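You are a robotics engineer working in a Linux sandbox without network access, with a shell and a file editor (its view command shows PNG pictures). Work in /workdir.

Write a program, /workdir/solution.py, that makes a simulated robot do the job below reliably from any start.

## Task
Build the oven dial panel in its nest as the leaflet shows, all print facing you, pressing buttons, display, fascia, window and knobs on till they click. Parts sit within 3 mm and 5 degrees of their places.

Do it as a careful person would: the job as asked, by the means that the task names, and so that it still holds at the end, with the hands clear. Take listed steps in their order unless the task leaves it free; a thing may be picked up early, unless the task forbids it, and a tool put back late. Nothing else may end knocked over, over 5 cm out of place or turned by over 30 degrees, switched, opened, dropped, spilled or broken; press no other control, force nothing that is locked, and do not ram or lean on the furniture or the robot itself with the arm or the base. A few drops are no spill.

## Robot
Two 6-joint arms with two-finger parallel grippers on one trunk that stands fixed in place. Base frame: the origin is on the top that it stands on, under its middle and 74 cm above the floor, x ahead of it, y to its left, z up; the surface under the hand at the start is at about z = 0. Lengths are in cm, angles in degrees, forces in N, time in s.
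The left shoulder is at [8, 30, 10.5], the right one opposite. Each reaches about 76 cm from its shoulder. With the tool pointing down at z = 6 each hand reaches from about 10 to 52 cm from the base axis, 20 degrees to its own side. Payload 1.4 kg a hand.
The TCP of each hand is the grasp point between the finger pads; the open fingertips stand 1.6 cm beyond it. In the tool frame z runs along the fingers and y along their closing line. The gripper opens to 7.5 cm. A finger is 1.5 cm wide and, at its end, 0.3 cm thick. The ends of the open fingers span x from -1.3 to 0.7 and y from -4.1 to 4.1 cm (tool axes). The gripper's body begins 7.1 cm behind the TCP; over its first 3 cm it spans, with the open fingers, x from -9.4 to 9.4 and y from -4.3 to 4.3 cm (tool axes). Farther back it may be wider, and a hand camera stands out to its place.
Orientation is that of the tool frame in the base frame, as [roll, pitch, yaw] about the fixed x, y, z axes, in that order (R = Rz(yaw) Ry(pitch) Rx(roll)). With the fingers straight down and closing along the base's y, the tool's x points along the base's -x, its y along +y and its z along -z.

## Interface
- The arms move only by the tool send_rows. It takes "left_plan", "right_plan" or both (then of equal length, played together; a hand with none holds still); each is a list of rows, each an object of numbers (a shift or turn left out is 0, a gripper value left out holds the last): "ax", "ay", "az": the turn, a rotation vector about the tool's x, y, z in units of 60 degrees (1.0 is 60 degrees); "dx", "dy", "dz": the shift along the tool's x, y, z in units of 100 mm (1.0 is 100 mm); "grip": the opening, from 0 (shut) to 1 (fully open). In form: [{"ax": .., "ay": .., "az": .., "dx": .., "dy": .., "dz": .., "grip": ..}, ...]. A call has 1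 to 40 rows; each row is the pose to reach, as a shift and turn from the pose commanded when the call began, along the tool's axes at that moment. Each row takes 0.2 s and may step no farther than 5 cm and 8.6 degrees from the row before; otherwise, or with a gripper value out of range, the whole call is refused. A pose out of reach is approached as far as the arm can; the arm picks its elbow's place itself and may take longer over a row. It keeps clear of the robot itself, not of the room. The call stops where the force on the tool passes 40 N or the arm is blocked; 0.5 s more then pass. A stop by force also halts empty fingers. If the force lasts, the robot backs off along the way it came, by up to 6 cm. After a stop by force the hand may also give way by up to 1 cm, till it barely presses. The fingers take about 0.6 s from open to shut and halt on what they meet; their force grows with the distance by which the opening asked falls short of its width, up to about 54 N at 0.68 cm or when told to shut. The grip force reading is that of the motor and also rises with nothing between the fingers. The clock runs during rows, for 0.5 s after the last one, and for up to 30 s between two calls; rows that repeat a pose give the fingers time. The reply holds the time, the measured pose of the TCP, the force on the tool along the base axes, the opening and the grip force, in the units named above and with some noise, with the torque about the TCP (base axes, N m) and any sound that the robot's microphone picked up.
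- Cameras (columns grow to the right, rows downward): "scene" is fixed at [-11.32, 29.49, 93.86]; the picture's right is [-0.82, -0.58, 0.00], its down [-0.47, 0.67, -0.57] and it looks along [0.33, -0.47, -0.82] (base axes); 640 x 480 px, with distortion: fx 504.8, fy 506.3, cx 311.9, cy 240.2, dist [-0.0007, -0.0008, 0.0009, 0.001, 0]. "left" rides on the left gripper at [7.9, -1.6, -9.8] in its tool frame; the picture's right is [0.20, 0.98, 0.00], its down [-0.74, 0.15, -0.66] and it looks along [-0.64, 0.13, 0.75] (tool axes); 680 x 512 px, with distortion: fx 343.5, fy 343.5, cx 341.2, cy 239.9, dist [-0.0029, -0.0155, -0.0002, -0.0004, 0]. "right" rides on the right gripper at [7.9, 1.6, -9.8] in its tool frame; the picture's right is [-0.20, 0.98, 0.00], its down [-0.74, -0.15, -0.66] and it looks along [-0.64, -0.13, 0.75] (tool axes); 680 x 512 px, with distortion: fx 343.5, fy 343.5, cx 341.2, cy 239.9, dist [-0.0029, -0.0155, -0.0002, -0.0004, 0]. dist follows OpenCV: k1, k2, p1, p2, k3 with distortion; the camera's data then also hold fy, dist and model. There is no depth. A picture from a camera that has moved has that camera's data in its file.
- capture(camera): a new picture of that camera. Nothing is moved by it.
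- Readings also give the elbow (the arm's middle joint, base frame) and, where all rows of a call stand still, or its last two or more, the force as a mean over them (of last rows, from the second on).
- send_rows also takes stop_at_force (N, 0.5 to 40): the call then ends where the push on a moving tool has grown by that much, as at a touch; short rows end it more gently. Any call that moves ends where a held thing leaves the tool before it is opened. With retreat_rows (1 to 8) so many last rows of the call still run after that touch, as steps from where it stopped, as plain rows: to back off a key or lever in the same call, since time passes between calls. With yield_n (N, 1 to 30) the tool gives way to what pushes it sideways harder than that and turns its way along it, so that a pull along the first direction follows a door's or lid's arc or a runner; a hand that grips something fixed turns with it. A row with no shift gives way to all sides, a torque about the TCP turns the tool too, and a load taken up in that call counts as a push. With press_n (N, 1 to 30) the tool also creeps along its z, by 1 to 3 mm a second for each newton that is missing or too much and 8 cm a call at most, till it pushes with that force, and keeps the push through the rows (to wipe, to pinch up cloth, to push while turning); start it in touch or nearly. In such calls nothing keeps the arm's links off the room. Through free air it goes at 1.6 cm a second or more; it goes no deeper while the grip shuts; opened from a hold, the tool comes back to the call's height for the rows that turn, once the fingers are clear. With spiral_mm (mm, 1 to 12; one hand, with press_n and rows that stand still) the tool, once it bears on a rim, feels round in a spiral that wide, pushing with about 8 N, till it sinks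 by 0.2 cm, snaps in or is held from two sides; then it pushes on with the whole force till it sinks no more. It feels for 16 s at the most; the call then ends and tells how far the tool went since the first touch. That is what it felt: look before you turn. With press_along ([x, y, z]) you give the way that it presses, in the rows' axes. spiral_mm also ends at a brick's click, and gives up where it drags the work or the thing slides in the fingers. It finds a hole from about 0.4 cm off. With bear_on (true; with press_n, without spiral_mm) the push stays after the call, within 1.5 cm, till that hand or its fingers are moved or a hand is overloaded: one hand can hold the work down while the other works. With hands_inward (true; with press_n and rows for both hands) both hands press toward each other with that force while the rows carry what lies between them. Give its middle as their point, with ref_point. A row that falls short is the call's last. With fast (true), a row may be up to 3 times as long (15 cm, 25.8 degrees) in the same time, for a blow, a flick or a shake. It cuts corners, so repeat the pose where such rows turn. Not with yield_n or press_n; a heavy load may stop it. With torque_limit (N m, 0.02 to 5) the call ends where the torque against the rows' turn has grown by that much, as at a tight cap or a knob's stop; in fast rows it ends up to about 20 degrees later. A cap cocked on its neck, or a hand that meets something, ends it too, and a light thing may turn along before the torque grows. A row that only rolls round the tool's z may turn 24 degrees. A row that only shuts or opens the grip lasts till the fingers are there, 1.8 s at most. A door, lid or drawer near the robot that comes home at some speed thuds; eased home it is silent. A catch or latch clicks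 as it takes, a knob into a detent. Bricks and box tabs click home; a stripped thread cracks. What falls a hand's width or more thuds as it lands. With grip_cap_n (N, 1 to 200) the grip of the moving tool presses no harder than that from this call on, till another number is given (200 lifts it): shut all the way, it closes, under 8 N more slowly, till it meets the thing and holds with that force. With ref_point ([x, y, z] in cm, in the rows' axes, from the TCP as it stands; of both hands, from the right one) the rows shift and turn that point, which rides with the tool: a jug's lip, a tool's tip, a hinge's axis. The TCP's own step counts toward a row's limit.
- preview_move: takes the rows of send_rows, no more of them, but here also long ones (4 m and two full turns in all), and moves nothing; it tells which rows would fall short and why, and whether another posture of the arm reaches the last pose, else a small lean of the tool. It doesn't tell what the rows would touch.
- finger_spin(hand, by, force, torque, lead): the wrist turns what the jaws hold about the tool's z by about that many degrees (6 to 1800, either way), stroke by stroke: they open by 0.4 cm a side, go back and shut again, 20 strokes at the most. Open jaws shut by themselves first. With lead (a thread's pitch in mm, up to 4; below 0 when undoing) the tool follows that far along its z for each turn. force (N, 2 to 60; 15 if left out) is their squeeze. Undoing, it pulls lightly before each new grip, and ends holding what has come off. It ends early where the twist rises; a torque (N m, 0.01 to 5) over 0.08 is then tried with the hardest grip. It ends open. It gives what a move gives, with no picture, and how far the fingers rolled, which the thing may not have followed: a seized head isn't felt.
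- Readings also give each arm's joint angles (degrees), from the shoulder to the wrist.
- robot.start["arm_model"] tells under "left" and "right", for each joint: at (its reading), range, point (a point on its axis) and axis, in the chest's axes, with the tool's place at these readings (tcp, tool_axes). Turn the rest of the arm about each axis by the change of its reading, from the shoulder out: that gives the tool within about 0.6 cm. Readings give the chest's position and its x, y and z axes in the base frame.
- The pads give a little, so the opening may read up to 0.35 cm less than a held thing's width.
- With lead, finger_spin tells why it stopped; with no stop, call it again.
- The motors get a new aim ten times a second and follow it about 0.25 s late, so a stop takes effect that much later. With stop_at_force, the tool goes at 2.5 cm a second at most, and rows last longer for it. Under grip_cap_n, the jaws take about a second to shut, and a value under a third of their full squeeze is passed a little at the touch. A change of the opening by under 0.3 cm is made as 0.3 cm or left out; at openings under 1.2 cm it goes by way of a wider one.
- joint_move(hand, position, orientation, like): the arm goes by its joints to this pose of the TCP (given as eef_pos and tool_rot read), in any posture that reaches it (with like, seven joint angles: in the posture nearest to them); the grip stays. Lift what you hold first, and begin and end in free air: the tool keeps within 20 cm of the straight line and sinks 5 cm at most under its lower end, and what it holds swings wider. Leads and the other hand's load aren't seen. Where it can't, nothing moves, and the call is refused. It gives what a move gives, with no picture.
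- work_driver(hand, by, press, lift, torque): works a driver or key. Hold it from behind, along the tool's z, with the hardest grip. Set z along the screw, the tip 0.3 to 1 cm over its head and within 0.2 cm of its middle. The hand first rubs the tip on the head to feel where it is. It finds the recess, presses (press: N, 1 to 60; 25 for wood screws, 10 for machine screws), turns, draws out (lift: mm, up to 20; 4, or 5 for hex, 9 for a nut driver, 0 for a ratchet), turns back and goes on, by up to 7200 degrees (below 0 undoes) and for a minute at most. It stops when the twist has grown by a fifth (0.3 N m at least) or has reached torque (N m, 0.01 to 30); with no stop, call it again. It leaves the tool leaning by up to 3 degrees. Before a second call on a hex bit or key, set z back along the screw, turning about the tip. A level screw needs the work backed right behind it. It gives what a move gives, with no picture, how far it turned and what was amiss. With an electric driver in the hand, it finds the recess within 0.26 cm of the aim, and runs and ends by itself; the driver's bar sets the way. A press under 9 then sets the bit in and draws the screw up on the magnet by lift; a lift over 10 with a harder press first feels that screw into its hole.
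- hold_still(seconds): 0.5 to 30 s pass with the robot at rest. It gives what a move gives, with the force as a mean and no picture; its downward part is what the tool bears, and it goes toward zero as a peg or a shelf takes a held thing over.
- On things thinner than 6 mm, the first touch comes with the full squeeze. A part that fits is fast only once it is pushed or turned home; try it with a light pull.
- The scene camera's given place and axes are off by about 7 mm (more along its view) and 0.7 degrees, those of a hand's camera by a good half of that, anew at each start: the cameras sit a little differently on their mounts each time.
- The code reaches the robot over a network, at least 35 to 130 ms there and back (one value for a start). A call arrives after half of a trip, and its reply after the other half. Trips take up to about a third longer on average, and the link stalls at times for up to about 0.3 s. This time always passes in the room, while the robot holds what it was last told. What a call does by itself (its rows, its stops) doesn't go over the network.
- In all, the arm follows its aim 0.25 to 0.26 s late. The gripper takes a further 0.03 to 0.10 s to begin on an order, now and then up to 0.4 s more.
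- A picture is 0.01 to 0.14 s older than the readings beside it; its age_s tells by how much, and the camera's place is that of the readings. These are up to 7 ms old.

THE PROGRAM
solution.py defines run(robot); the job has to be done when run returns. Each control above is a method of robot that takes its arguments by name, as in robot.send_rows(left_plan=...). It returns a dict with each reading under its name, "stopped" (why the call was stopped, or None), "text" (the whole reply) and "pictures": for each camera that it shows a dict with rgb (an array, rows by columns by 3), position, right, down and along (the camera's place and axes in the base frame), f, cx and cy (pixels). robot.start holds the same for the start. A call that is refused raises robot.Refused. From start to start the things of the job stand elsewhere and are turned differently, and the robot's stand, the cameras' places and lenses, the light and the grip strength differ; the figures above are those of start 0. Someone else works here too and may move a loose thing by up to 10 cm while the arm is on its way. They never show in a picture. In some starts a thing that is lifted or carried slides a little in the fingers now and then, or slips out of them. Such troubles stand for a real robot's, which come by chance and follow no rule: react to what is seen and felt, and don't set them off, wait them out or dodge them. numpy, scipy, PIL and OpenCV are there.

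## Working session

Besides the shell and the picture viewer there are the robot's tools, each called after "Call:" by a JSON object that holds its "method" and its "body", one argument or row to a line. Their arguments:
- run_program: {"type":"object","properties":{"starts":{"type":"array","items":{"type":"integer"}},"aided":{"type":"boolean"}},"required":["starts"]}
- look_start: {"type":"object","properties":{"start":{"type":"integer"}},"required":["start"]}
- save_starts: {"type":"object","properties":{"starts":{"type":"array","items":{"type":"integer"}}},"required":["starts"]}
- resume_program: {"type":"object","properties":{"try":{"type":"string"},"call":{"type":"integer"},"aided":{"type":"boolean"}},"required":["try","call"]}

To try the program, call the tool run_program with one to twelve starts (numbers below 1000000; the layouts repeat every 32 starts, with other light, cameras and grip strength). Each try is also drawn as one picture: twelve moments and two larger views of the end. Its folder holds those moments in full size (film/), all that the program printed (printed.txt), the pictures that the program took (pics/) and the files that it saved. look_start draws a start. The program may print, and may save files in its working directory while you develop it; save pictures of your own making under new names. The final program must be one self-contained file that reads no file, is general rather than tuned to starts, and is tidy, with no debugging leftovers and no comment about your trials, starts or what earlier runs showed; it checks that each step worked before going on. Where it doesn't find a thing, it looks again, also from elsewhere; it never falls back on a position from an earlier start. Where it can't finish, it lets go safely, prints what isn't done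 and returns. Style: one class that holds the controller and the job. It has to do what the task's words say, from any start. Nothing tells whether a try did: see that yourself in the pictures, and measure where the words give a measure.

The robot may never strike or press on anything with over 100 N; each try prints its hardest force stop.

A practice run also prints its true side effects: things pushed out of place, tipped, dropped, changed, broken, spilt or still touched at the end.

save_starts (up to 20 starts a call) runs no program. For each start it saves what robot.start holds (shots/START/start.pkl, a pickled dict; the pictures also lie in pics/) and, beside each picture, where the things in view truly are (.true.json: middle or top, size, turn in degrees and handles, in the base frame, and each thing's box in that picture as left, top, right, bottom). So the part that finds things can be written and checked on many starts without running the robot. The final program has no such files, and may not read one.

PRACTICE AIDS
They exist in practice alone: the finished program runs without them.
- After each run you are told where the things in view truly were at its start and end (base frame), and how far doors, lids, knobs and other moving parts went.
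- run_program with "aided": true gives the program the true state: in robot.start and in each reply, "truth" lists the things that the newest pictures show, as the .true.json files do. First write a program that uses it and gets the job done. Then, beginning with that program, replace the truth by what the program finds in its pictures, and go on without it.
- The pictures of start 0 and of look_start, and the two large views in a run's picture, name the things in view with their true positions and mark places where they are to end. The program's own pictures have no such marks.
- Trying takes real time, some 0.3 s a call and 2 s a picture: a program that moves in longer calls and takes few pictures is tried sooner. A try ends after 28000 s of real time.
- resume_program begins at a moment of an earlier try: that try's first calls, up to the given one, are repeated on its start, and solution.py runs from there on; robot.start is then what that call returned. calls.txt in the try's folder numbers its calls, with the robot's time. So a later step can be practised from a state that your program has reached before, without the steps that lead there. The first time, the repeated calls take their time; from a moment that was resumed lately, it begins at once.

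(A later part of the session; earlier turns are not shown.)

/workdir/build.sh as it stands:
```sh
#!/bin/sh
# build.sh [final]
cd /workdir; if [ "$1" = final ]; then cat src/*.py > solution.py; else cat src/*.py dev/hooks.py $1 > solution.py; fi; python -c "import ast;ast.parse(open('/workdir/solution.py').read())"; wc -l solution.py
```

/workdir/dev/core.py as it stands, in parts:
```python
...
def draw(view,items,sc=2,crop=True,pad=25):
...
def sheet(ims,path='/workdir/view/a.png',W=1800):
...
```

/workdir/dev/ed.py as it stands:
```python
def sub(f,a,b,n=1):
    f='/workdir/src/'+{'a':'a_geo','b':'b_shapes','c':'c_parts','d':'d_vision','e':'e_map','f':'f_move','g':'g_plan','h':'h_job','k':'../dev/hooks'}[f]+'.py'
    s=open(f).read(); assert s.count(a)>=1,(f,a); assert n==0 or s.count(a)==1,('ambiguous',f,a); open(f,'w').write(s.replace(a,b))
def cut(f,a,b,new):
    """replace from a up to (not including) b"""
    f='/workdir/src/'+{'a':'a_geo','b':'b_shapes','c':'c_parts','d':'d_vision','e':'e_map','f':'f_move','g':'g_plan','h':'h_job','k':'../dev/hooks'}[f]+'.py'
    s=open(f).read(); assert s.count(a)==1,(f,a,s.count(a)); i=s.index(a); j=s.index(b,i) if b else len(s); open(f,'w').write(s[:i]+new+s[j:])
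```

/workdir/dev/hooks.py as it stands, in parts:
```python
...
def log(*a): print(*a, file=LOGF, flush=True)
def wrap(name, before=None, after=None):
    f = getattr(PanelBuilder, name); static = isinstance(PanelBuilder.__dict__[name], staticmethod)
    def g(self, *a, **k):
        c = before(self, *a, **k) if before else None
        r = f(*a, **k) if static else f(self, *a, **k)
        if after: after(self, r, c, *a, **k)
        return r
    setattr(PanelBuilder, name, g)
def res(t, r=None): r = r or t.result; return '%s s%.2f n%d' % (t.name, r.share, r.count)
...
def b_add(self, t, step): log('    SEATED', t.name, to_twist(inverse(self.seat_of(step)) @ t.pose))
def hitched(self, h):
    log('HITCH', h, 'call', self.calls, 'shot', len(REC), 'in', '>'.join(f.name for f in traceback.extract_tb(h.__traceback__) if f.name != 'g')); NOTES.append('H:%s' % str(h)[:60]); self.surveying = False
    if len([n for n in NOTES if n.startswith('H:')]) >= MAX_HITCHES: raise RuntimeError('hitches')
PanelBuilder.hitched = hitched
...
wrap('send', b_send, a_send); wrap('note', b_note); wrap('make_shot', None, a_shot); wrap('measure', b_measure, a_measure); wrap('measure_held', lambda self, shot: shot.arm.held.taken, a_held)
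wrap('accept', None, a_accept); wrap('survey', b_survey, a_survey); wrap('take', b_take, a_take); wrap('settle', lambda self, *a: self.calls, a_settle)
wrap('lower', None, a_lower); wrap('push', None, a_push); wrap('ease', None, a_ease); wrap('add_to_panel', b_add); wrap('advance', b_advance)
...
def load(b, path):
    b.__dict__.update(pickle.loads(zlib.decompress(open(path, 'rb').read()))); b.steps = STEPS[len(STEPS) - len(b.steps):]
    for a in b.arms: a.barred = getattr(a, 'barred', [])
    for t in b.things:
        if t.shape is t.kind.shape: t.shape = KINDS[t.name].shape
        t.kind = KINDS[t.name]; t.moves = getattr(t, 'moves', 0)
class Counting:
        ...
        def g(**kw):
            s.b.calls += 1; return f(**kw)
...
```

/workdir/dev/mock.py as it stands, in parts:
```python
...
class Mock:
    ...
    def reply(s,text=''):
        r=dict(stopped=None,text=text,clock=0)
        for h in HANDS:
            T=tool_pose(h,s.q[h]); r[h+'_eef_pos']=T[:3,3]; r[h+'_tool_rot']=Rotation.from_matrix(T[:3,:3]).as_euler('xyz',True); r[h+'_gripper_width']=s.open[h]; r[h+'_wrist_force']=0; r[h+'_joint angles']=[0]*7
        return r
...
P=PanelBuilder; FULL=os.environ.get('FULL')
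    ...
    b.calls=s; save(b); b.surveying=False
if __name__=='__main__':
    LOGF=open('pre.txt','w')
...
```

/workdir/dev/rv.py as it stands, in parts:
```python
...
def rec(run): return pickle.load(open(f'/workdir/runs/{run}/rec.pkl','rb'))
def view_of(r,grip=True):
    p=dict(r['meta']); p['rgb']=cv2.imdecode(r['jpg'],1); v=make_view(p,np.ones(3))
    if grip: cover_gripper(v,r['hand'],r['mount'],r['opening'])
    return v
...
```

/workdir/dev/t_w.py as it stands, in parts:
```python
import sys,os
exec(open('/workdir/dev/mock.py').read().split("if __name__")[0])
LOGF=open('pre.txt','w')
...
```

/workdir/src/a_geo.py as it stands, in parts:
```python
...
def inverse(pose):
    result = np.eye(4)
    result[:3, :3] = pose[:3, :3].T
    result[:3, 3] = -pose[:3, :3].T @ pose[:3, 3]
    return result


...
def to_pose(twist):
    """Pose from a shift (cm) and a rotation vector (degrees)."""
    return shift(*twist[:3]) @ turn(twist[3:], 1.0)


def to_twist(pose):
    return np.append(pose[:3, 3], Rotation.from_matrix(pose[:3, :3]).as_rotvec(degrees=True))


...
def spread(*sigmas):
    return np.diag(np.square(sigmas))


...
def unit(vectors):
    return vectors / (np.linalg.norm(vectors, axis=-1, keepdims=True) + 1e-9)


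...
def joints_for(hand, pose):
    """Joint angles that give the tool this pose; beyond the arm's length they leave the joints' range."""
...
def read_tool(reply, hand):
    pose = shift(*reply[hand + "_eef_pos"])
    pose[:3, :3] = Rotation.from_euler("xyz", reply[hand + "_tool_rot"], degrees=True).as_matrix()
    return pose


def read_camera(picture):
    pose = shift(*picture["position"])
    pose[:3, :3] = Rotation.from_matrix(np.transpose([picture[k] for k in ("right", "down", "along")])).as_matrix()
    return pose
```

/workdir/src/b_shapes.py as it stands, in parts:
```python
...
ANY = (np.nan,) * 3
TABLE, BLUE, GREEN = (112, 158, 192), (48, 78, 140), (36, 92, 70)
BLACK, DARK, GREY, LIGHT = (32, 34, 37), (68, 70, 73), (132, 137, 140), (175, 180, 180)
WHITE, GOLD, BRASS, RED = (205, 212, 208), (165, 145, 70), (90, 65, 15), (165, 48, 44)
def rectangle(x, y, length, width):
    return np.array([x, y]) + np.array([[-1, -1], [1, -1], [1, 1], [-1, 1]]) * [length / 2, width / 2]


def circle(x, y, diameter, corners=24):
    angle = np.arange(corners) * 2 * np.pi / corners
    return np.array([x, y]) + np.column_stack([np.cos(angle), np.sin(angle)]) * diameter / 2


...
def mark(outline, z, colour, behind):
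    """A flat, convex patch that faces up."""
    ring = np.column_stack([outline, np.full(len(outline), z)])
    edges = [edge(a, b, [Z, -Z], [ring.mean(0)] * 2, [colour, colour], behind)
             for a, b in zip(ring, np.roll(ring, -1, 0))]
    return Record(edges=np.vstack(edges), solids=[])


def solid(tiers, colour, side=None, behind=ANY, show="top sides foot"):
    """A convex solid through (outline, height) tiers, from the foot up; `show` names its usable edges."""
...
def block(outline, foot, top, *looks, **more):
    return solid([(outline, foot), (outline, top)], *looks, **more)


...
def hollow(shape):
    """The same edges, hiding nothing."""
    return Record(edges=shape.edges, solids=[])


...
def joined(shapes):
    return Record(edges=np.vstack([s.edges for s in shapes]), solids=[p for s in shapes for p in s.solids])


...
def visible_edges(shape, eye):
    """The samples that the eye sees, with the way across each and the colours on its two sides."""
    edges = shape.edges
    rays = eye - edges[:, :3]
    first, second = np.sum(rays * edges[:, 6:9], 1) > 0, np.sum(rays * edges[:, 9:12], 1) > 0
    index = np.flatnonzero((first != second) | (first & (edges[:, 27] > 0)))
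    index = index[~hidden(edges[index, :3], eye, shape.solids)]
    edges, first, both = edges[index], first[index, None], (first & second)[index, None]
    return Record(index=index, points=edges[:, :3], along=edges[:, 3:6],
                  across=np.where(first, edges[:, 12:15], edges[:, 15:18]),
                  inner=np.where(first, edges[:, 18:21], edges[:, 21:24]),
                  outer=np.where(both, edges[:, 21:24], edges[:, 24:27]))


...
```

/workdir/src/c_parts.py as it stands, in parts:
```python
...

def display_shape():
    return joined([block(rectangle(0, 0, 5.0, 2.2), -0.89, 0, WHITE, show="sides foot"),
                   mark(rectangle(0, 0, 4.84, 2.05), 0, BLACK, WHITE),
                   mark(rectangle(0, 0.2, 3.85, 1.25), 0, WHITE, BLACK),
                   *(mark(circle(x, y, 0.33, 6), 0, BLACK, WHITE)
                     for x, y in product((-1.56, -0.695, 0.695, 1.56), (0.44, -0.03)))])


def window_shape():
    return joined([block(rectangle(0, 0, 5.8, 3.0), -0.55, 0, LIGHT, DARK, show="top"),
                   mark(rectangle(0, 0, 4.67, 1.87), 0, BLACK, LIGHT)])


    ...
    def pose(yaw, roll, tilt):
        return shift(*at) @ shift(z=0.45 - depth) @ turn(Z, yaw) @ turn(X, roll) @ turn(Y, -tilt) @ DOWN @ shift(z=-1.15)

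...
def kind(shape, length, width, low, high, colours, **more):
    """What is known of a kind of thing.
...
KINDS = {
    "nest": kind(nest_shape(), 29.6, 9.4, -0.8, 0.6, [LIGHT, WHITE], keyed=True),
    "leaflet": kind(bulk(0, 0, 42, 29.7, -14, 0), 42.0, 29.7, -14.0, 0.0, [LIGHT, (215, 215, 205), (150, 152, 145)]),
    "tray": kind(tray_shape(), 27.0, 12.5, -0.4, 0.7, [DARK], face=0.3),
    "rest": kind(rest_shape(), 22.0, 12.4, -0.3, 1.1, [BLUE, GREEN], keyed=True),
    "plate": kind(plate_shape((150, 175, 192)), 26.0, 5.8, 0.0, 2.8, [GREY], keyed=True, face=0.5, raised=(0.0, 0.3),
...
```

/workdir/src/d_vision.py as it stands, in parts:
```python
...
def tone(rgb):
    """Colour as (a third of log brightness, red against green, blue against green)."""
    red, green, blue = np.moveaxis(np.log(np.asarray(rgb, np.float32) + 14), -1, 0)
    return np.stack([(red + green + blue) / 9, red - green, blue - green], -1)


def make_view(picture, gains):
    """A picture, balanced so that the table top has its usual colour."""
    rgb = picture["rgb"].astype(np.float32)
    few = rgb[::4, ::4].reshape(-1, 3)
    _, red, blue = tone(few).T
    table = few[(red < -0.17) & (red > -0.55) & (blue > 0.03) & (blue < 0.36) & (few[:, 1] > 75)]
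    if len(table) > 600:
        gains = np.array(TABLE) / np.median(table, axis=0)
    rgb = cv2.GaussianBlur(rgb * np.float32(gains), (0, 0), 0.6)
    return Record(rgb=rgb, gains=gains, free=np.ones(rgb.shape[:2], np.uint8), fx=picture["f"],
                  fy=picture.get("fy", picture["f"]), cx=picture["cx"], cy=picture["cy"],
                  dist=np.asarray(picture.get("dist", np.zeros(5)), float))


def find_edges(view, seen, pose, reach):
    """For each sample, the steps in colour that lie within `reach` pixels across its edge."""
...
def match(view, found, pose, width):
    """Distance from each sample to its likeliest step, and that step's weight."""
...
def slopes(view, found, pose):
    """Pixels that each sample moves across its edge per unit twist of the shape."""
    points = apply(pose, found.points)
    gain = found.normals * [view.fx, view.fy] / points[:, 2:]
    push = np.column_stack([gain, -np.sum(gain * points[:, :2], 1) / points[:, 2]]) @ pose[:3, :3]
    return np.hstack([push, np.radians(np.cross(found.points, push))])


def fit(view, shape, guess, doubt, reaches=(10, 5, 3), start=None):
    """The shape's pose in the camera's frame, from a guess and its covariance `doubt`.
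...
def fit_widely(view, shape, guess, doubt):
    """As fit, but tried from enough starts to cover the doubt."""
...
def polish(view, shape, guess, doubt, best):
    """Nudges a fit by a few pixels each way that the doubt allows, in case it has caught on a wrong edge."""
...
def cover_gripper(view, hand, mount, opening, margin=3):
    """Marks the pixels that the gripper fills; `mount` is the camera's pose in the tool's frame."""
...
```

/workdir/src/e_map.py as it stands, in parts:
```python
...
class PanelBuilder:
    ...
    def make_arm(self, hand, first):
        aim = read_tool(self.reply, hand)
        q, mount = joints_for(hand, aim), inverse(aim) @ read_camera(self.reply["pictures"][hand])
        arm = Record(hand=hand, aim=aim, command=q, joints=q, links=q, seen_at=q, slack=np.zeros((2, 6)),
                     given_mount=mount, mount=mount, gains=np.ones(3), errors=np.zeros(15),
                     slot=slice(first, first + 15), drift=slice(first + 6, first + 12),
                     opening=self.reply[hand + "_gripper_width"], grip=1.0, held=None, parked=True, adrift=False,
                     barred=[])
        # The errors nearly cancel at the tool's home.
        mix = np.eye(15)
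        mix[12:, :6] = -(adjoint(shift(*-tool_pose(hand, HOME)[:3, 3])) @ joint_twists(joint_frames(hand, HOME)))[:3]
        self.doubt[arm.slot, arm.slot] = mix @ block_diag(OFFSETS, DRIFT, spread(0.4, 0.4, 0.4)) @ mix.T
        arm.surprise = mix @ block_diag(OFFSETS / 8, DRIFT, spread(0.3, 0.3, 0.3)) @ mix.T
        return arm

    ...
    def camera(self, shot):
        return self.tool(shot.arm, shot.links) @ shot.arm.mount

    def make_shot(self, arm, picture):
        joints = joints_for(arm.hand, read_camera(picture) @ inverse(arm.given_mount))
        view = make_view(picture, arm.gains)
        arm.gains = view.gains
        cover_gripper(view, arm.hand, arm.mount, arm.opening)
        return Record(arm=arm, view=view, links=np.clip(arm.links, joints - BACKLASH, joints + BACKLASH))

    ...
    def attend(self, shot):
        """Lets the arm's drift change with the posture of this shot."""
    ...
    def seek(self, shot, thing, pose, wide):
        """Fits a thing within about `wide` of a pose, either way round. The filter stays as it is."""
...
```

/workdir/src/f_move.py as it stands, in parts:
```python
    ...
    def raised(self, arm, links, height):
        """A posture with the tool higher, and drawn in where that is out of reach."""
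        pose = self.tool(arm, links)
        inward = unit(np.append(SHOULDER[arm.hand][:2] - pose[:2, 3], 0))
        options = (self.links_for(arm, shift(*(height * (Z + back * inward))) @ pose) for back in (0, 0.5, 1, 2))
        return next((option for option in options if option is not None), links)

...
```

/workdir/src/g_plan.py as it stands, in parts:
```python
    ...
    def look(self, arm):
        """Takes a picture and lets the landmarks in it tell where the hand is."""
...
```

```bash
cd /workdir/dev; python - <<'E'
from ed import *
cut('d','def make_view','    rgb = cv2.GaussianBlur','''def make_view(picture, gains=None):
    """A picture, balanced so that the table top has its usual colour; a first balance comes from the grey gripper."""
    rgb = picture["rgb"].astype(np.float32)
    if gains is None:
        gains = GRIPPER / np.median(rgb[-50:, 280:400], axis=(0, 1))
    few = rgb[::4, ::4].reshape(-1, 3)
    light, red, blue = (tone(few * gains) - tone(TABLE)).T
    table = few[(np.hypot(red, blue) < 0.14) & (abs(light) < 0.25)]
    if len(table) > 600:
        gains = TABLE / np.median(table, axis=0)
''')
sub('b','BLACK, DARK, GREY, LIGHT = ','BLACK, DARK, GREY, LIGHT = ')
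sub('b','TABLE, BLUE, GREEN = (112, 158, 192), (48, 78, 140), (36, 92, 70)','TABLE, BLUE, GREEN, GRIPPER = (112, 158, 192), (48, 78, 140), (36, 92, 70), (46, 51, 54)')
sub('e','gains=np.ones(3), errors','gains=make_view(picture).gains, errors')
sub('e','''        aim = read_tool(self.reply, hand)
        q, mount = joints_for(hand, aim), inverse(aim) @ read_camera(self.reply["pictures"][hand])''','''        aim, picture = read_tool(self.reply, hand), self.reply["pictures"][hand]
        q, mount = joints_for(hand, aim), inverse(aim) @ read_camera(picture)''')
E
sed -i 's/make_view(p,np.ones(3))/make_view(p)/' rv.py; cat core.py | head -40; cat > t_wb.py <<'E'
from core import *
import glob
rows=[]
for f in sorted(glob.glob('/workdir/shots/*/start.pkl'),key=lambda p:int(p.split('/')[3])):
    st=pickle.load(open(f,'rb'))
    for h in ('left','right'):
        p=st['pictures'][h]; v=make_view(p); w=make_view(p,v.gains); rows.append([*(v.gains*np.median(p['rgb'][-50:,280:400],(0,1))),*(w.gains/v.gains)])
print(np.percentile(rows,[0,5,50,95,100],axis=0).round(2))
for run in ('017_start39','017_start34','017_start56'):
    R=pickle.load(open(f'/workdir/runs/{run}/rec.pkl','rb')); G={}; L={'left':[],'right':[]}
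    for r in R:
        v=make_view(dict(r['meta'],rgb=cv2.imdecode(r['jpg'],1)),G.get(r['hand'])); G[r['hand']]=v.gains; L[r['hand']].append(v.gains)
    for h in L: g=np.array(L[h]); print(run,h,np.percentile(np.c_[g[:,1],g[:,0]/g[:,1],g[:,2]/g[:,1]],[0,50,100],axis=0).T.round(2).tolist())
E
python t_wb.py
```

```text
import pickle,glob,sys,time
for _f in sorted(glob.glob('/workdir/src/[a-d]_*.py')): exec(compile(open(_f).read(),_f,'exec'))
np.set_printoptions(precision=2,suppress=True,linewidth=170)
def cam(p):
    T=np.eye(4); T[:3,:3]=Rotation.from_matrix(np.array([p['right'],p['down'],p['along']]).T).as_matrix(); T[:3,3]=p['position']; return T
def tool(r,h):
    T=np.eye(4); T[:3,:3]=Rotation.from_euler('xyz',r[h+'_tool_rot'],degrees=True).as_matrix(); T[:3,3]=r[h+'_eef_pos']; return T
def draw(view,items,sc=2,crop=True,pad=25):
    im=np.clip(view.rgb,0,255).astype('u1')[:,:,::-1].copy(); im[view.free==0]=im[view.free==0]//2+[0,0,30]
    im=cv2.resize(im,None,fx=sc,fy=sc,interpolation=cv2.INTER_CUBIC); al=[]
    for shape,pose in items:
        seen=visible_edges(shape,inverse(pose)[:3,3]); f=find_edges(view,seen,pose,3,view.free) if len(seen.index) else None
        if f is None: continue
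        g,w=match(view,f,pose,1.6); al.append(f.pixels)
        for p,ww in zip(f.pixels,w): cv2.circle(im,tuple(np.int32(((p+.5)*sc-.5)*16)),14,(0,255,0) if ww>.4 else (0,0,255),-1,cv2.LINE_AA,4)
    if crop and al:
        a=np.vstack(al); x0,y0=np.maximum((a.min(0)-pad)*sc,0).astype(int); x1,y1=((a.max(0)+pad)*sc).astype(int); im=im[y0:y1,x0:x1]
    return im[::-1,::-1].copy()
def sheet(ims,path='/workdir/view/a.png',W=1800):
    rows=[];cur=[]
    for im in ims:
        if cur and sum(i.shape[1] for i in cur)+im.shape[1]>W: rows.append(cur);cur=[]
        cur.append(im)
    rows.append(cur); out=[]
    for r in rows:
        H=max(i.shape[0] for i in r); out.append(np.hstack([np.pad(i,((0,H-i.shape[0]),(0,2),(0,0))) for i in r]))
    W=max(o.shape[1] for o in out); cv2.imwrite(path,np.vstack([np.pad(o,((0,2),(0,W-o.shape[1]),(0,0))) for o in out]))
def diff(make,d,k,arg,s):
    for e in (1e-5,-1e-5):
        t=make({**d,k:d[k]+e},*arg).edges
        if len(t)==len(s.edges): return (t[:,:3]-s.edges[:,:3])/e
    return s.edges[:,:3]*0
def bundle(make,d,free,obs,its=4,sig=.3,reach=(5,3)):
    """obs: list of Record(view,pose,guess,doubt,arg); refines d[free] and the poses"""
    d=dict(d); d0=dict(d)
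    for it in range(its):
        A=np.eye(len(free))/sig**2; b=np.array([(d0[k]-d[k])/sig**2 for k in free]); cache={}
        for o in obs:
            arg=getattr(o,'arg',())
            if arg not in cache:
[[31.11 33.62 35.78  0.99  0.99  0.99]
 [35.6  38.04 39.56  1.    0.99  0.99]
 [41.5  44.73 46.6   1.    1.    1.  ]
 [47.   50.52 52.6   1.    1.    1.  ]
 [48.85 54.22 57.19  1.    1.    1.  ]]
017_start39 left [[1.33, 1.48, 1.74], [0.81, 0.82, 0.83], [1.09, 1.11, 1.12]]
017_start39 right [[0.94, 1.08, 1.23], [0.92, 0.94, 0.96], [1.04, 1.05, 1.06]]
017_start34 left [[1.04, 1.18, 1.56], [0.92, 0.94, 0.95], [1.02, 1.04, 1.05]]
017_start34 right [[0.89, 1.01, 1.2], [0.89, 0.9, 0.93], [1.07, 1.07, 1.08]]
017_start56 left [[1.1, 1.25, 1.55], [0.91, 0.92, 0.93], [1.03, 1.04, 1.04]]
017_start56 right [[0.95, 1.22, 1.44], [0.93, 0.95, 0.97], [1.03, 1.04, 1.05]]
```

```bash
cd /workdir/dev; sed -i 's/(46, 51, 54)/(42, 45, 47)/' ../src/b_shapes.py; sed -i 's/find_edges(view,seen,pose,3,view.free)/find_edges(view,seen,pose,3)/' core.py; cd ..; ./build.sh; cd dev; cat > dbg.py <<'E'
"""helpers to replay shots of a run with the state before them"""
import sys,os,glob
exec(open('/workdir/dev/mock.py').read().split("if __name__")[0])
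_c=open('/workdir/dev/core.py').read(); exec(_c[_c.index('def draw'):_c.index('def diff')])
LOGF=open('pre.txt','w')
def at(run,i):
    """builder in the last saved state before shot i, and that shot"""
    R=pickle.load(open(f'/workdir/runs/{run}/rec.pkl','rb')); r=R[i]
    call=max(c for c in (int(f.split('state')[1][:-4]) for f in glob.glob(f'/workdir/runs/{run}/state*')) if c<=r['call'])
    b=P.__new__(P); load(b,f'/workdir/runs/{run}/state{call}.pkl')
    for t in b.things:
        if t.kind.grips and t.seat is None or t.name in('tray','rest'): t.shape=t.kind.shape
    return b,R
def shot_of(b,R,i):
    r=R[i]; arm=b.arms[r['hand']=='right']; arm.links=r['links']; arm.opening=r['opening']; p=dict(r['meta'],rgb=cv2.imdecode(r['jpg'],1)); arm.gains=make_view(p).gains
    s=b.make_shot(arm,p); b.attend(s); return s
E
cat > t_a.py <<'E'
exec(open('dbg.py').read())
b,R=at('017_start34',13); s=shot_of(b,R,13); t=b.named['plate']
r=b.seek(s,t,t.pose,.6); print(r.share,r.count,to_twist(inverse(t.pose)@b.camera(s)@r.pose))
im=[draw(s.view,[(t.shape,r.pose)],2.5)]
b,R=at('017_start34',136); t=b.named['display']
for i in (134,135,136):
    s=shot_of(b,R,i); r=b.seek(s,t,t.pose,.6); print(r.share,r.count,to_twist(inverse(t.pose)@b.camera(s)@r.pose)); im.append(draw(s.view,[(t.shape,r.pose)],3))
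sheet(im)
E
python t_a.py
```

```text
1753 solution.py
0.6626858766183349 143.14014934956035 [-0.33  0.1   0.08 -0.23 -0.76 -0.3 ]
0.4370646241307225 74.30098610222282 [ 0.01 -0.26 -0.03  0.15 -0.11 -0.26]
0.3721753469567175 66.24721175829572 [ 0.12 -0.02  0.05  0.45 -0.32  6.95]
0.30072185204476237 51.1227148476096 [ 0.2   0.4   0.06  1.3   0.17 -4.76]
```

View /workdir/view/a.png

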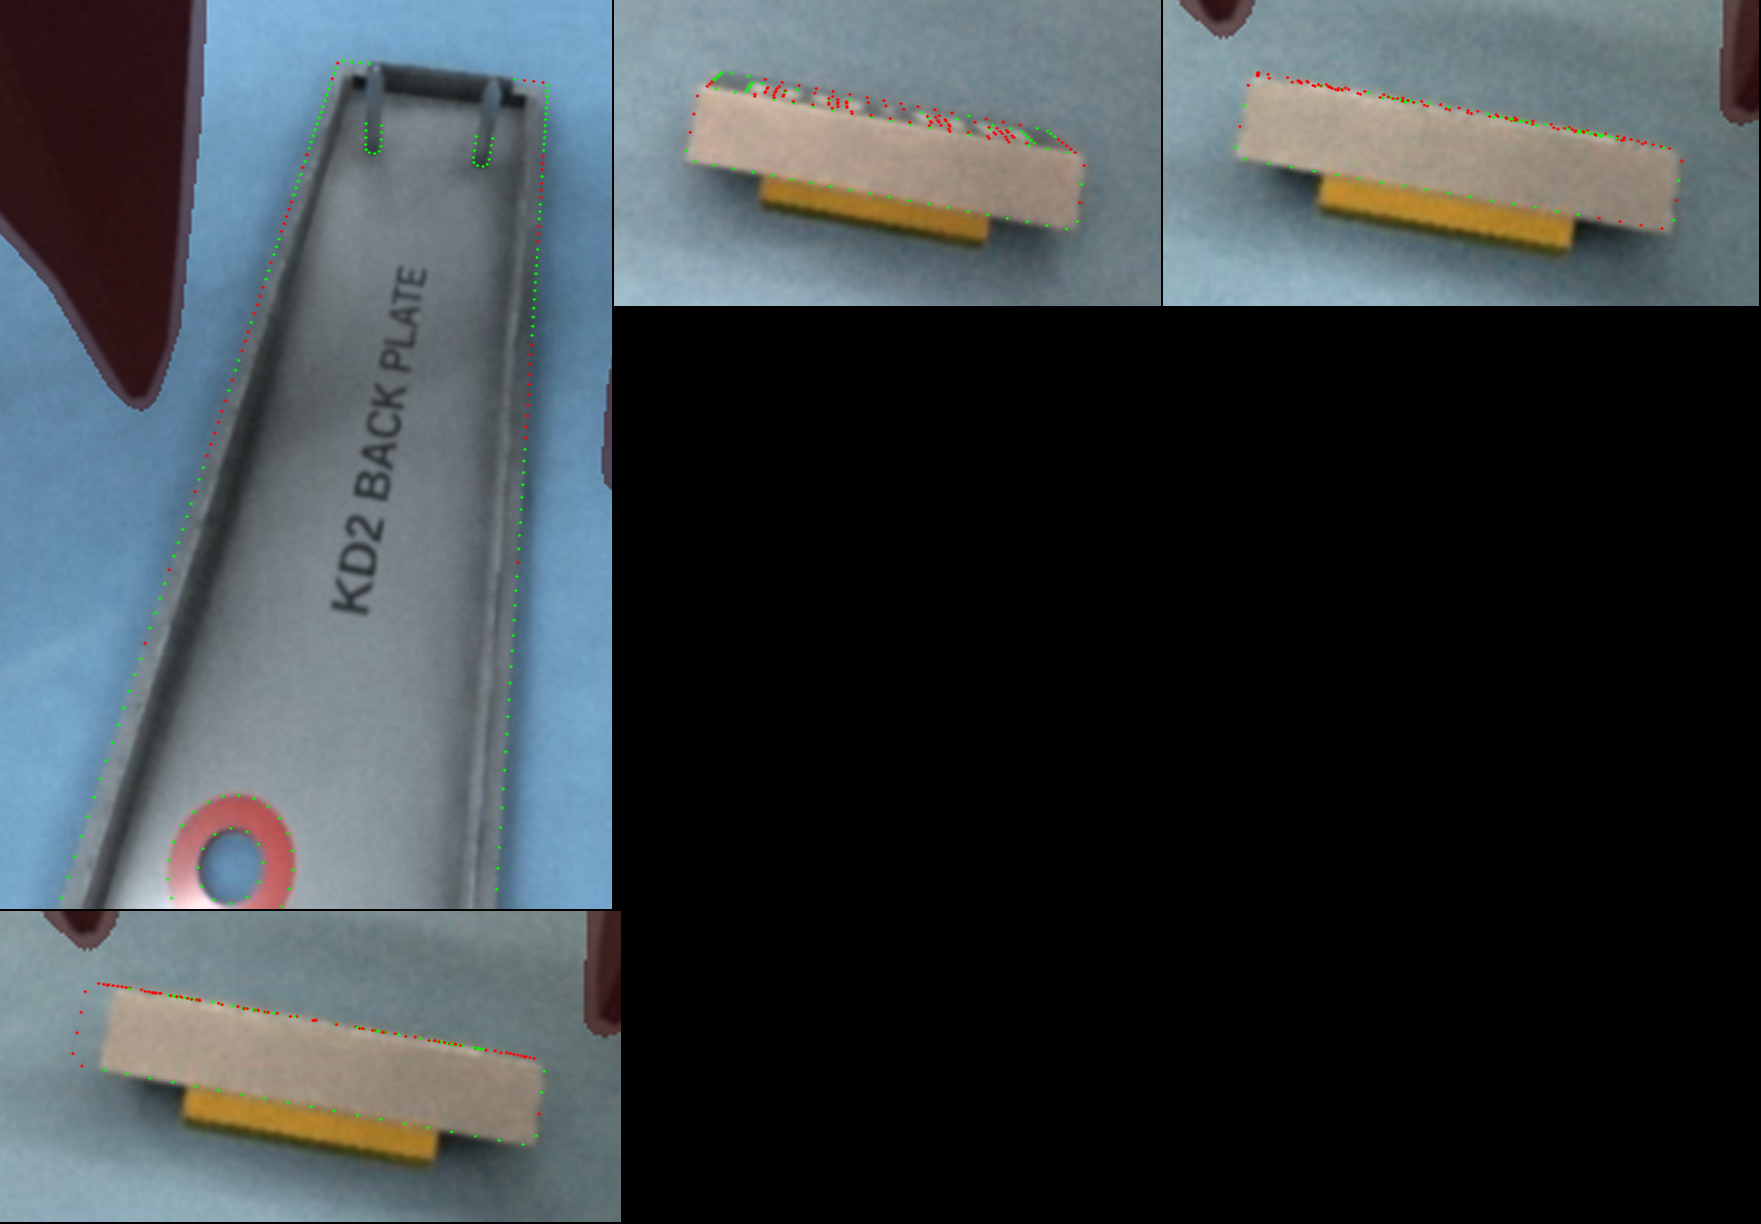

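```bash
cd /workdir/dev; python - <<'E'
from ed import *
cut('c','def display_shape','def window_shape','''def display_shape():
    body, face = rectangle(0, 0, 5.0, 2.2), rectangle(0, 0, 4.84, 2.05)
    return joined([block(body, -0.89, 0, WHITE, show="sides foot"),
                   hollow(solid([(body, -0.89), (face, 0)], BLACK, WHITE, show="top")),
                   block(rectangle(0, 0.4, 3.0, 0.25), -1.4, -0.89, GOLD, show="sides foot"),
                   mark(rectangle(0, 0.2, 3.85, 1.25), 0, WHITE, BLACK),
                   *(mark(circle(x, y, 0.33, 6), 0, BLACK, WHITE)
                     for x, y in product((-1.56, -0.695, 0.695, 1.56), (0.44, -0.03)))])


''')
cut('b','    rays = eye - edges[:, :3]','    index = index[~hidden','''    rays = unit(eye - edges[:, :3])
    first, second = np.sum(rays * edges[:, 6:9], 1), np.sum(rays * edges[:, 9:12], 1)
    grazed = (abs(first) < 0.25) & (abs(first + second) < 1e-6)  # marks that are seen from the side
    first, second = first > 0, second > 0
    index = np.flatnonzero(((first != second) | (first & (edges[:, 27] > 0))) & ~grazed)
''')
sub('k',"def hitched(self, h):\n","def hitched(self, h):\n    if 'where it was' in str(h): log('      last seek s%.2f n%d' % self.sought)\n")
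sub('k',"wrap('accept',","wrap('seek', None, lambda self, r, *a: setattr(self, 'sought', (r.share, r.count))); wrap('accept',")
s=open('dbg.py').read().replace("arm.gains=make_view(p).gains","r0=next(x for x in R if x['hand']==r['hand']); arm.gains=make_view(dict(r0['meta'],rgb=cv2.imdecode(r0['jpg'],1))).gains"); open('dbg.py','w').write(s)
E
cd ..; ./build.sh; cd dev; python t_a.py; cat ../runs/01[47]_*/log.txt | grep accept | awk '{print $3,$4}' | sort | awk '{a[$1]=a[$1]" "substr($2,4)} END{for(k in a) print k,a[k]}'; grep -B12 -m1 HITCH ../runs/017_start33/log.txt | grep -v TEXT | cut -c1-200
```

```text
1758 solution.py
0.6626858766183349 143.14014934956035 [-0.33  0.1   0.08 -0.23 -0.76 -0.3 ]
0.6656613247777274 65.2348098282173 [ 0.02 -0.2  -0.02  0.09 -0.11 -0.38]
0.6536887973146451 49.02665979859839 [ 0.09 -0.07 -0.02  2.99 -0.95  7.54]
0.6705907799535599 49.623717716563434 [ 0.09  0.02 -0.    3.05 -0.71  8.4 ]
orange  82 83 83 87 87
window  69 72 72 74 88
spacer  46 57 57 58 58 58 59 60 61 62 62 62 62 63 63 63 63 64 64 64 65 65 65 66 66 66 67
display  53 69 69 70 70 71 71 72 73 74 74 77 82 82 82
board  57 67 68 68 69 69 72 76 77 80 80 82
red  73 76 78 81 83 86
fascia  73 79 80 82 82 86 88
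yellow  83 86 87 88 88 89 89 89 90
white  86 86 91 93 93
plate  52 53 53 63 65 70 72 73 74 79
knob  55 58 62 67 72 75 76 88
green  63 69 72 75 77
blue  68 73 74 74 76
    lower: left 0.02 [ 0.04 -0.05  0.02] [-0.13 -0.16 -0.05] F [1.5, -2.7, 3.3]
    push 8 [ 0.18  0.09 -0.17 -0.05 -0.63  1.27] F [0.6, -0.4, 9.6]
    eased [ 0.12  0.15 -0.07] F [0.4, 0.1, 0.2]
      #91 nest s0.85 n181 True moved [-0.03 -0.04  0.08 -0.02  0.08 -0.05]
      #91 board s0.77 n239 True moved [ 0.    0.   -0.1  -0.06 -0.16  0.03]
      #91 at seat green s0.63 n27
    height seen -0.03
    SEATED green [-0.01 -0.   -0.03  0.01  0.09 -0.01]
STEP display [0.   0.   3.71] call 405 clock 729.9 real 1080 cpu 78
  take display [44.94 69.71  1.25] left tilt 62 w 5.0 cost 1.7 q [ 48.  56.  45.  56. -16. -37.] call 405
      #92 accept display s0.70 n125 [44.65 69.32  1.4 ] yaw 94.7 lean 36.7
HITCH a straight move is out of reach call 408 shot 93 in build>advance>take>glide
```

View /workdir/view/a.png

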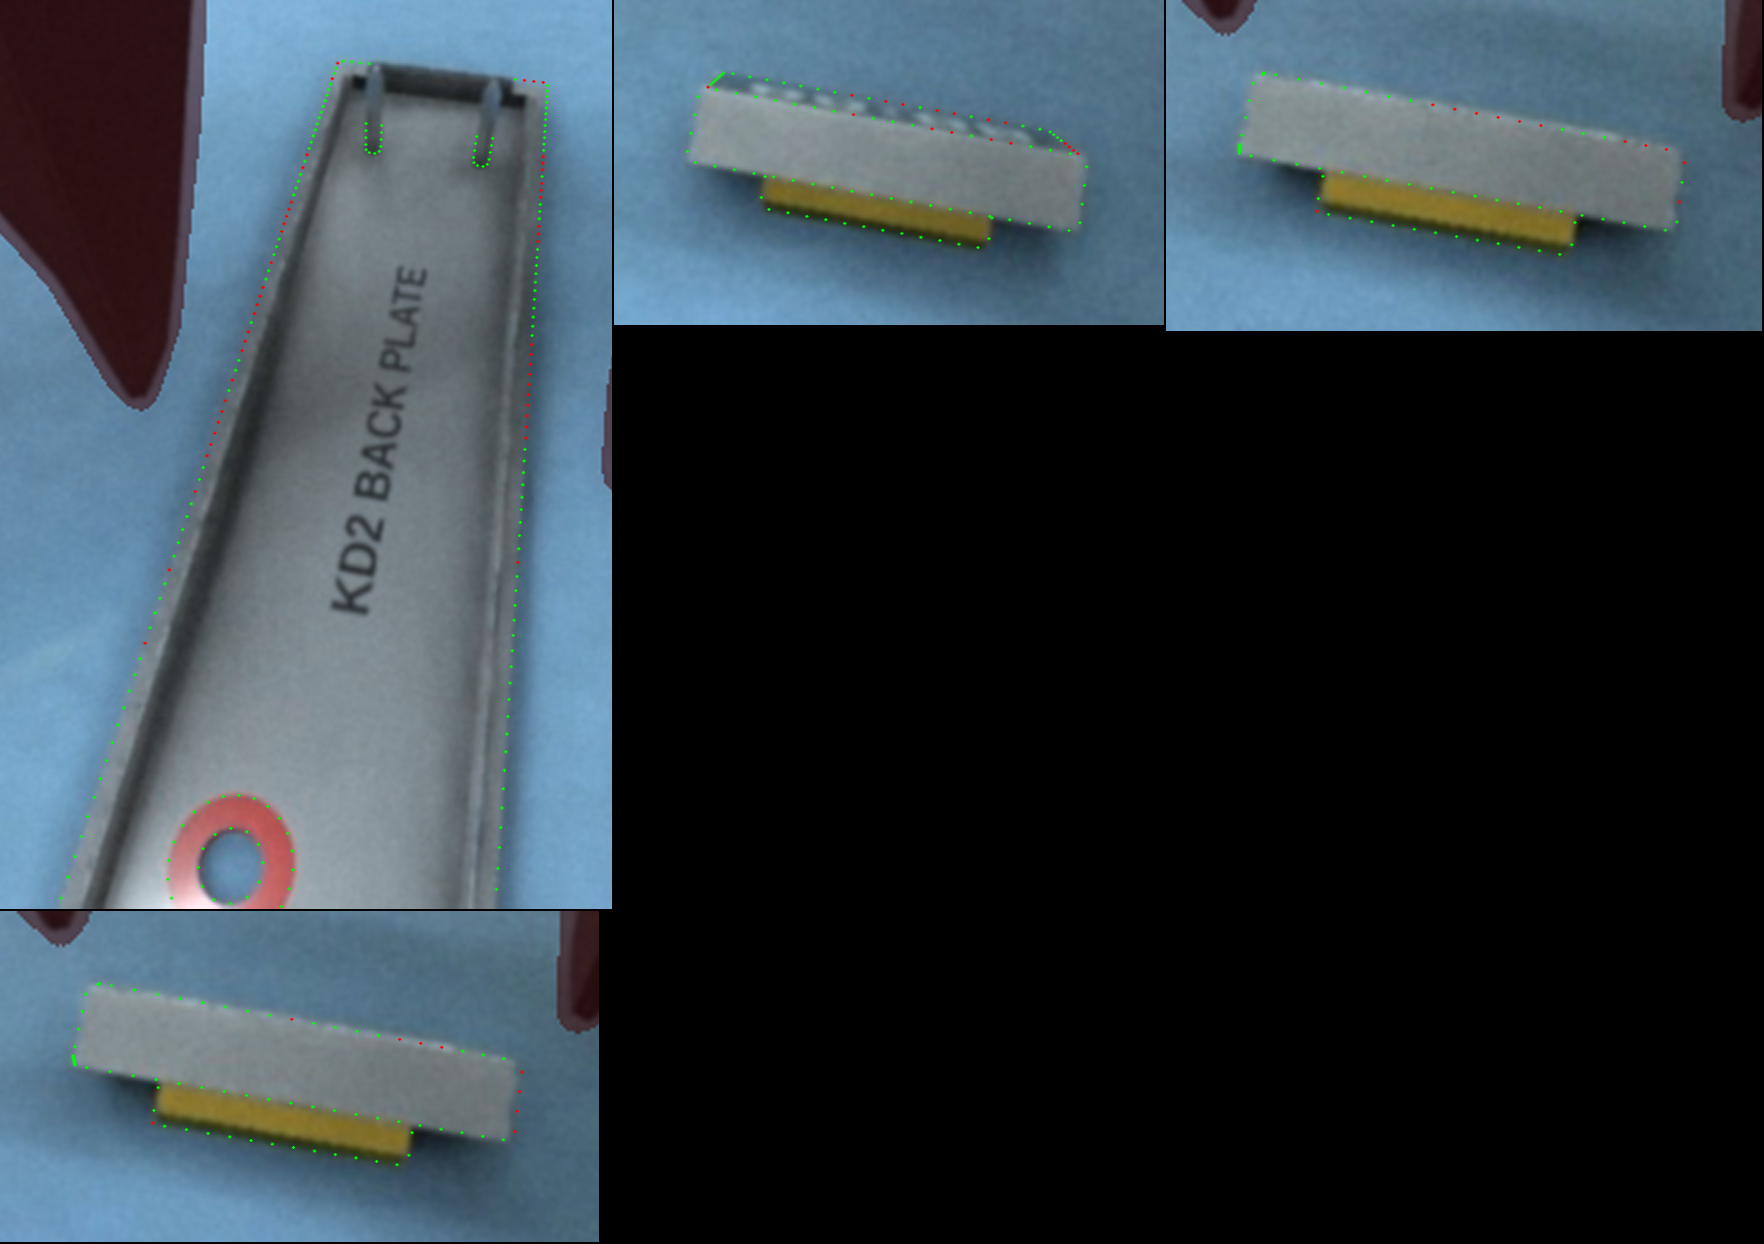

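```bash
cd /workdir/dev; cat > t_a.py <<'E'
exec(open('dbg.py').read())
for i in (13,28):
  b,R=at('017_start34',i); s=shot_of(b,R,i); t=b.named['plate']; print([(f[0],round(f[2],2),round(f[3])) for f in R[i]['fits']])
  b.shoot=lambda arm:s; b.look(s.arm); print(s.shows)
  for k in range(6):
    g=t.pose@to_pose(np.random.randn(6)*[.3,.2,0,0,0,.5]*(k>0)); r=b.seek(s,t,g,.6); print('%.2f %d'%(r.share,r.count),to_twist(inverse(t.pose)@b.camera(s)@r.pose))
E
python t_a.py
```

```text
[]
[]
0.66 143 [-0.33  0.1   0.08 -0.23 -0.76 -0.3 ]
0.69 148 [-0.33  0.1   0.07  0.52 -0.65 -0.27]
0.69 148 [-0.33  0.1   0.07  0.51 -0.65 -0.27]
0.69 149 [-0.33  0.1   0.07  0.56 -0.63 -0.26]
0.69 149 [-0.33  0.1   0.07  0.53 -0.66 -0.27]
0.45 96 [-0.31  0.38  0.13 -0.47 -0.24  2.66]
[]
[]
0.62 131 [-0.34  0.22  0.02  0.64 -0.6  -0.01]
0.63 134 [-0.34  0.22  0.03  0.38 -0.66 -0.03]
0.48 103 [-0.34  0.1  -0.04 -0.64 -0.77 -1.3 ]
0.66 140 [-0.34  0.22  0.03  0.42 -0.63 -0.03]
0.66 140 [-0.34  0.22  0.04  0.44 -0.62 -0.03]
0.43 76 [-1.6  -0.05 -0.18 -0.56 -0.88 -0.17]
```

```bash
cd /workdir/dev; cat > t_opt.py <<'E'
import re
exec(open('dbg.py').read())
def cases():
    if os.path.exists('/tmp/cases.pkl'): return pickle.load(open('/tmp/cases.pkl','rb'))
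    out=[]
    for d in sorted(glob.glob('/workdir/runs/01[347]_start*')):
        R=pickle.load(open(d+'/rec.pkl','rb')); n={}
        for l in open(d+'/log.txt'):
            m=re.match(r' +#(\d+) accept (\w+)',l)
            if m:
                i,name=int(m[1]),m[2]; n[name]=n.get(name,0)+1
                if n[name]>(2 if name in('plate','fascia','board','display') else 1) or name in('orange','yellow','blue','red'): continue
                r=R[i]; r0=next(x for x in R if x['hand']==r['hand']); g=make_view(dict(r0['meta'],rgb=cv2.imdecode(r0['jpg'],1))).gains
                out.append((d[-11:],i,name,r,g,[f for f in r['fits'] if f[0]==name][0][1]))
    pickle.dump(out,open('/tmp/cases.pkl','wb')); return out
def bench(f,names=None,reps=3):
    S={}; T=0
    for j,(d,i,name,r,g,pose) in enumerate(cases()):
        if names and name not in names: continue
        v=make_view(dict(r['meta'],rgb=cv2.imdecode(r['jpg'],1)),g); cover_gripper(v,r['hand'],r['mount'],r['opening']); k=KINDS[name]
        yaw=.1 if k.round else 4. if k.length>10 else 10.; doubt=spread(.6*(1.5 if k.length>10 else 1),.6,k.raised[1],*k.leans,yaw)+spread(0,0,.15,.5,.5,.5)
        ref=fit(v,k.shape,pose,doubt,(4,3)); rng=np.random.default_rng(j)
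        for _ in range(reps):
            guess=pose@to_pose(rng.normal(size=6)*[.45,.4,.15,k.leans[0]/3,k.leans[1]/3,yaw/3]); t0=time.process_time(); res=f(v,k.shape,guess,doubt); T+=time.process_time()-t0
            S.setdefault(name,[]).append((res.count/ref.count,res.share))
    print(f.__name__,'%.0fs'%T,' '.join('%s %d/%d/%d'%(n,(np.array(s)[:,0]<.8).sum(),(np.array(s)[:,0]<.93).sum(),len(s)) for n,s in S.items()),flush=True)
def old(v,shape,guess,doubt):
    r=fit_widely(v,shape,guess,doubt); return polish(v,shape,guess,doubt,r) if r.share>.3 else r
def polish2(view,shape,guess,doubt,best,rounds=3,nudges=(-3,3,-7,7)):
    root=np.linalg.cholesky(doubt)
    for _ in range(rounds):
        first=best
        if best.count<4: break
        _, sizes, ways = np.linalg.svd(slopes(view, best.found, best.pose) @ root, full_matrices=False)
        for size, way in zip(sizes / np.sqrt(len(best.found.points)), ways):
            for nudge in (p for p in nudges if abs(p) < 3 * size):
                other = fit(view, shape, guess, doubt, (5, 3), start=best.pose @ to_pose(root @ way * nudge / size))
                best = other if other.count > 1.02 * best.count else best
        if best is first: break
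    return best
def rounds(v,shape,guess,doubt):
    r=fit_widely(v,shape,guess,doubt); return polish2(v,shape,guess,doubt,r) if r.share>.2 else r
def cloud(view,shape,guess,doubt,best,n=400,reach=10):
    """global search on the edges found round the best pose"""
    return best
if __name__=='__main__':
    print(len(cases())); bench(globals()[sys.argv[1]])
E
export OMP_NUM_THREADS=1 OPENBLAS_NUM_THREADS=1; python t_opt.py old & sleep 20; python t_opt.py rounds; wait
```

```text
89
old 114s plate 4/8/75 board 0/0/57 display 6/7/51 spacer 0/0/21 white 0/0/15 green 0/0/15 fascia 0/0/15 window 0/0/9 knob 0/0/9
89
rounds 119s plate 3/6/75 board 0/0/57 display 4/7/51 spacer 0/0/21 white 0/0/15 green 0/0/15 fascia 0/0/15 window 0/0/9 knob 0/0/9
```

```bash
cd /workdir/dev; python - <<'E'
s=open('t_opt.py').read()
s=s[:s.index('def cloud')]+'''def hop(view,shape,guess,doubt,best,reach=14):
    """scores many poses round a fit by the steps found across its edges, and refits from the best"""
    chance=np.random.default_rng(0)
    for _ in range(3):
        found=find_edges(view,best.seen,best.pose,reach) if best.count else None
        if found is None: break
        slope=slopes(view,found,best.pose); root=np.linalg.cholesky(np.linalg.inv(np.linalg.inv(doubt)+slope.T@slope/len(slope)/4.**2))
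        tw=chance.normal(size=(400,6))@root.T
        for width in (4.,3.,2.):
            gaps=found.place[None]-(tw@slope.T)[:,:,None]; w=found.strength/(1+(gaps/width)**2)**2
            k=w.argmax(2)[...,None]; w=np.take_along_axis(w,k,2)[...,0]; gaps=np.take_along_axis(gaps,k,2)[...,0]
            keep=np.argsort(-w.sum(1))[:len(tw)//3]; tw,w,gaps=tw[keep],w[keep],gaps[keep]
            A=np.einsum('ni,ij,ik->njk',w,slope,slope,optimize=True)+np.linalg.inv(doubt); tw=tw+np.linalg.solve(A,((w*gaps)@slope)[...,None])[...,0]
        w=(found.strength/(1+((found.place[None]-(tw@slope.T)[:,:,None])/1.6)**2)**2).max(2).sum(1)
        other=fit(view,shape,guess,doubt,(4,3),best.pose@to_pose(tw[w.argmax()]))
        if other.count<1.02*best.count: break
        best=other
    return best
def hops(v,shape,guess,doubt):
    return hop(v,shape,guess,doubt,fit_widely(v,shape,guess,doubt))
def both(v,shape,guess,doubt):
    return hop(v,shape,guess,doubt,old(v,shape,guess,doubt))
if __name__=='__main__':
    bench(globals()[sys.argv[1]],('plate','display'))
'''
s=s.replace("            S.setdefault","            if res.count<.8*ref.count: print(d,i,name,'%.2f %.2f'%(res.share,ref.share),to_twist(inverse(ref.pose)@res.pose),to_twist(inverse(ref.pose)@guess))\n            S.setdefault")
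open('t_opt.py','w').write(s)
E
export OMP_NUM_THREADS=1 OPENBLAS_NUM_THREADS=1; python t_opt.py hops > /tmp/a.txt & python t_opt.py both; wait; cat /tmp/a.txt
```

```text
017_start33 92 display 0.57 0.73 [ 0.    0.09  0.16 -8.73 -0.02  0.15] [0.84 0.32 0.11 0.43 2.63 2.76]
017_start33 92 display 0.56 0.73 [ 0.    0.09  0.16 -8.77 -0.05  0.25] [ 0.64  0.26  0.1  -0.03 -1.6   4.62]
017_start33 106 display 0.61 0.75 [-0.    0.1   0.16 -8.85 -0.04  0.1 ] [ 0.32  0.15  0.4  -7.15 -3.24  3.4 ]
017_start33 106 display 0.61 0.75 [-0.    0.09  0.16 -8.81 -0.06 -0.07] [ 0.44 -0.2  -0.01 -2.8   1.01 -1.52]
017_start33 106 display 0.60 0.75 [-0.    0.1   0.16 -8.84 -0.03  0.09] [ 0.32  0.3  -0.02 -3.18  2.15  1.46]
017_start56 81 display 0.54 0.82 [-0.84 -0.03 -0.18 -0.36 -7.44  1.17] [ 0.1  -0.21 -0.23 -4.47  1.39  1.81]
both 42s plate 0/1/75 display 6/7/51
/013_start2 10 plate 0.43 0.65 [ 0.03 -0.12 -0.47 -6.04 -0.25 -0.11] [-0.25 -0.32  0.12  0.84  0.16 -1.65]
/013_start7 10 display 0.45 0.69 [ 0.33 -0.34 -0.73 16.34 -5.72  0.58] [-0.13  0.6  -0.1  -1.59 -1.46 -1.72]
/013_start9 13 display 0.55 0.74 [ 0.   -0.46 -0.04  4.02  0.39  0.11] [0.22 0.04 0.1  2.4  2.52 6.03]
/014_start7 18 plate 0.50 0.65 [-0.37  0.16 -0.73  7.18  0.2  -0.04] [ 0.53  0.3   0.25  0.59 -0.2   0.17]
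017_start33 92 display 0.58 0.73 [ 0.04 -0.02  0.15 -8.07 -0.32  2.86] [0.84 0.32 0.11 0.43 2.63 2.76]
017_start33 92 display 0.58 0.73 [ 0.04 -0.    0.15 -8.3  -0.35  2.8 ] [ 0.64  0.26  0.1  -0.03 -1.6   4.62]
017_start33 106 display 0.59 0.75 [ 0.03  0.03  0.15 -8.58 -0.25  2.34] [ 0.32  0.15  0.4  -7.15 -3.24  3.4 ]
017_start33 106 display 0.61 0.75 [-0.    0.09  0.16 -8.81 -0.06 -0.07] [ 0.44 -0.2  -0.01 -2.8   1.01 -1.52]
017_start33 106 display 0.58 0.75 [ 0.02  0.04  0.15 -8.63 -0.21  1.96] [ 0.32  0.3  -0.02 -3.18  2.15  1.46]
017_start56 81 display 0.54 0.82 [-0.84 -0.03 -0.18 -0.36 -7.44  1.17] [ 0.1  -0.21 -0.23 -4.47  1.39  1.81]
hops 32s plate 2/4/75 display 8/9/51
```

```bash
cd /workdir/dev; python - <<'E'
s=open('t_opt.py').read()
s=s.replace("if __name__",'''def rnd(view,shape,guess,doubt,best,n=24,sizes=(2.,4.,7.)):
    chance=np.random.default_rng(0)
    for size in sizes*(n//len(sizes)):
        if best.count<4: break
        slope=slopes(view,best.found,best.pose); cov=np.linalg.inv(np.linalg.inv(doubt)+slope.T@slope/len(slope)/size**2*3)
        other=fit(view,shape,guess,doubt,(max(4,round(size*1.2)),3),best.pose@to_pose(np.linalg.cholesky(cov)@chance.normal(size=6)))
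        best=other if other.count>1.02*best.count else best
    return best
def r24(v,shape,guess,doubt): return rnd(v,shape,guess,doubt,fit_widely(v,shape,guess,doubt))
def r48(v,shape,guess,doubt): return rnd(v,shape,guess,doubt,fit_widely(v,shape,guess,doubt),48,(2.,4.,7.,12.))
if __name__''')
open('t_opt.py','w').write(s)
E
export OMP_NUM_THREADS=1 OPENBLAS_NUM_THREADS=1; python t_opt.py r24 > /tmp/a.txt & python t_opt.py r48; wait; cat /tmp/a.txt
```

```text
/013_start9 14 plate 0.39 0.61 [ 0.01  0.49  0.12 -0.96  0.94  5.16] [-0.27  0.26  0.07 -1.09  0.26 -0.77]
017_start56 81 display 0.56 0.82 [ -0.69  -0.04  -0.28  -0.32 -13.67   2.12] [ 0.1  -0.21 -0.23 -4.47  1.39  1.81]
r48 61s plate 1/3/75 display 1/3/51
013_start24 23 plate 0.41 0.66 [ 0.04  0.48  0.02  0.37 -0.02  4.66] [ 0.05 -0.37 -0.03  0.46 -0.55 -0.63]
013_start24 28 plate 0.43 0.71 [ 0.04  0.49  0.02  0.5  -0.05  4.67] [ 0.39  0.6  -0.1   0.29 -0.03  1.91]
/013_start9 13 display 0.51 0.74 [-0.   -0.46 -0.08 12.33  0.73  0.5 ] [0.22 0.04 0.1  2.4  2.52 6.03]
/013_start9 14 plate 0.39 0.61 [ 0.03  0.5   0.04 -1.33  0.66  5.08] [-0.27  0.26  0.07 -1.09  0.26 -0.77]
017_start33 92 display 0.56 0.73 [-0.    0.07  0.16 -8.53 -0.02  0.29] [0.84 0.32 0.11 0.43 2.63 2.76]
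017_start33 106 display 0.60 0.75 [-0.    0.11  0.16 -8.96 -0.07  0.15] [ 0.32  0.15  0.4  -7.15 -3.24  3.4 ]
017_start33 106 display 0.61 0.75 [-0.    0.09  0.16 -8.81 -0.06 -0.07] [ 0.44 -0.2  -0.01 -2.8   1.01 -1.52]
017_start33 106 display 0.60 0.75 [-0.    0.11  0.16 -8.95 -0.06  0.08] [ 0.32  0.3  -0.02 -3.18  2.15  1.46]
017_start56 81 display 0.56 0.82 [-0.81 -0.02 -0.15 -0.47 -7.6   1.23] [ 0.1  -0.21 -0.23 -4.47  1.39  1.81]
r24 45s plate 3/10/75 display 6/8/51
```

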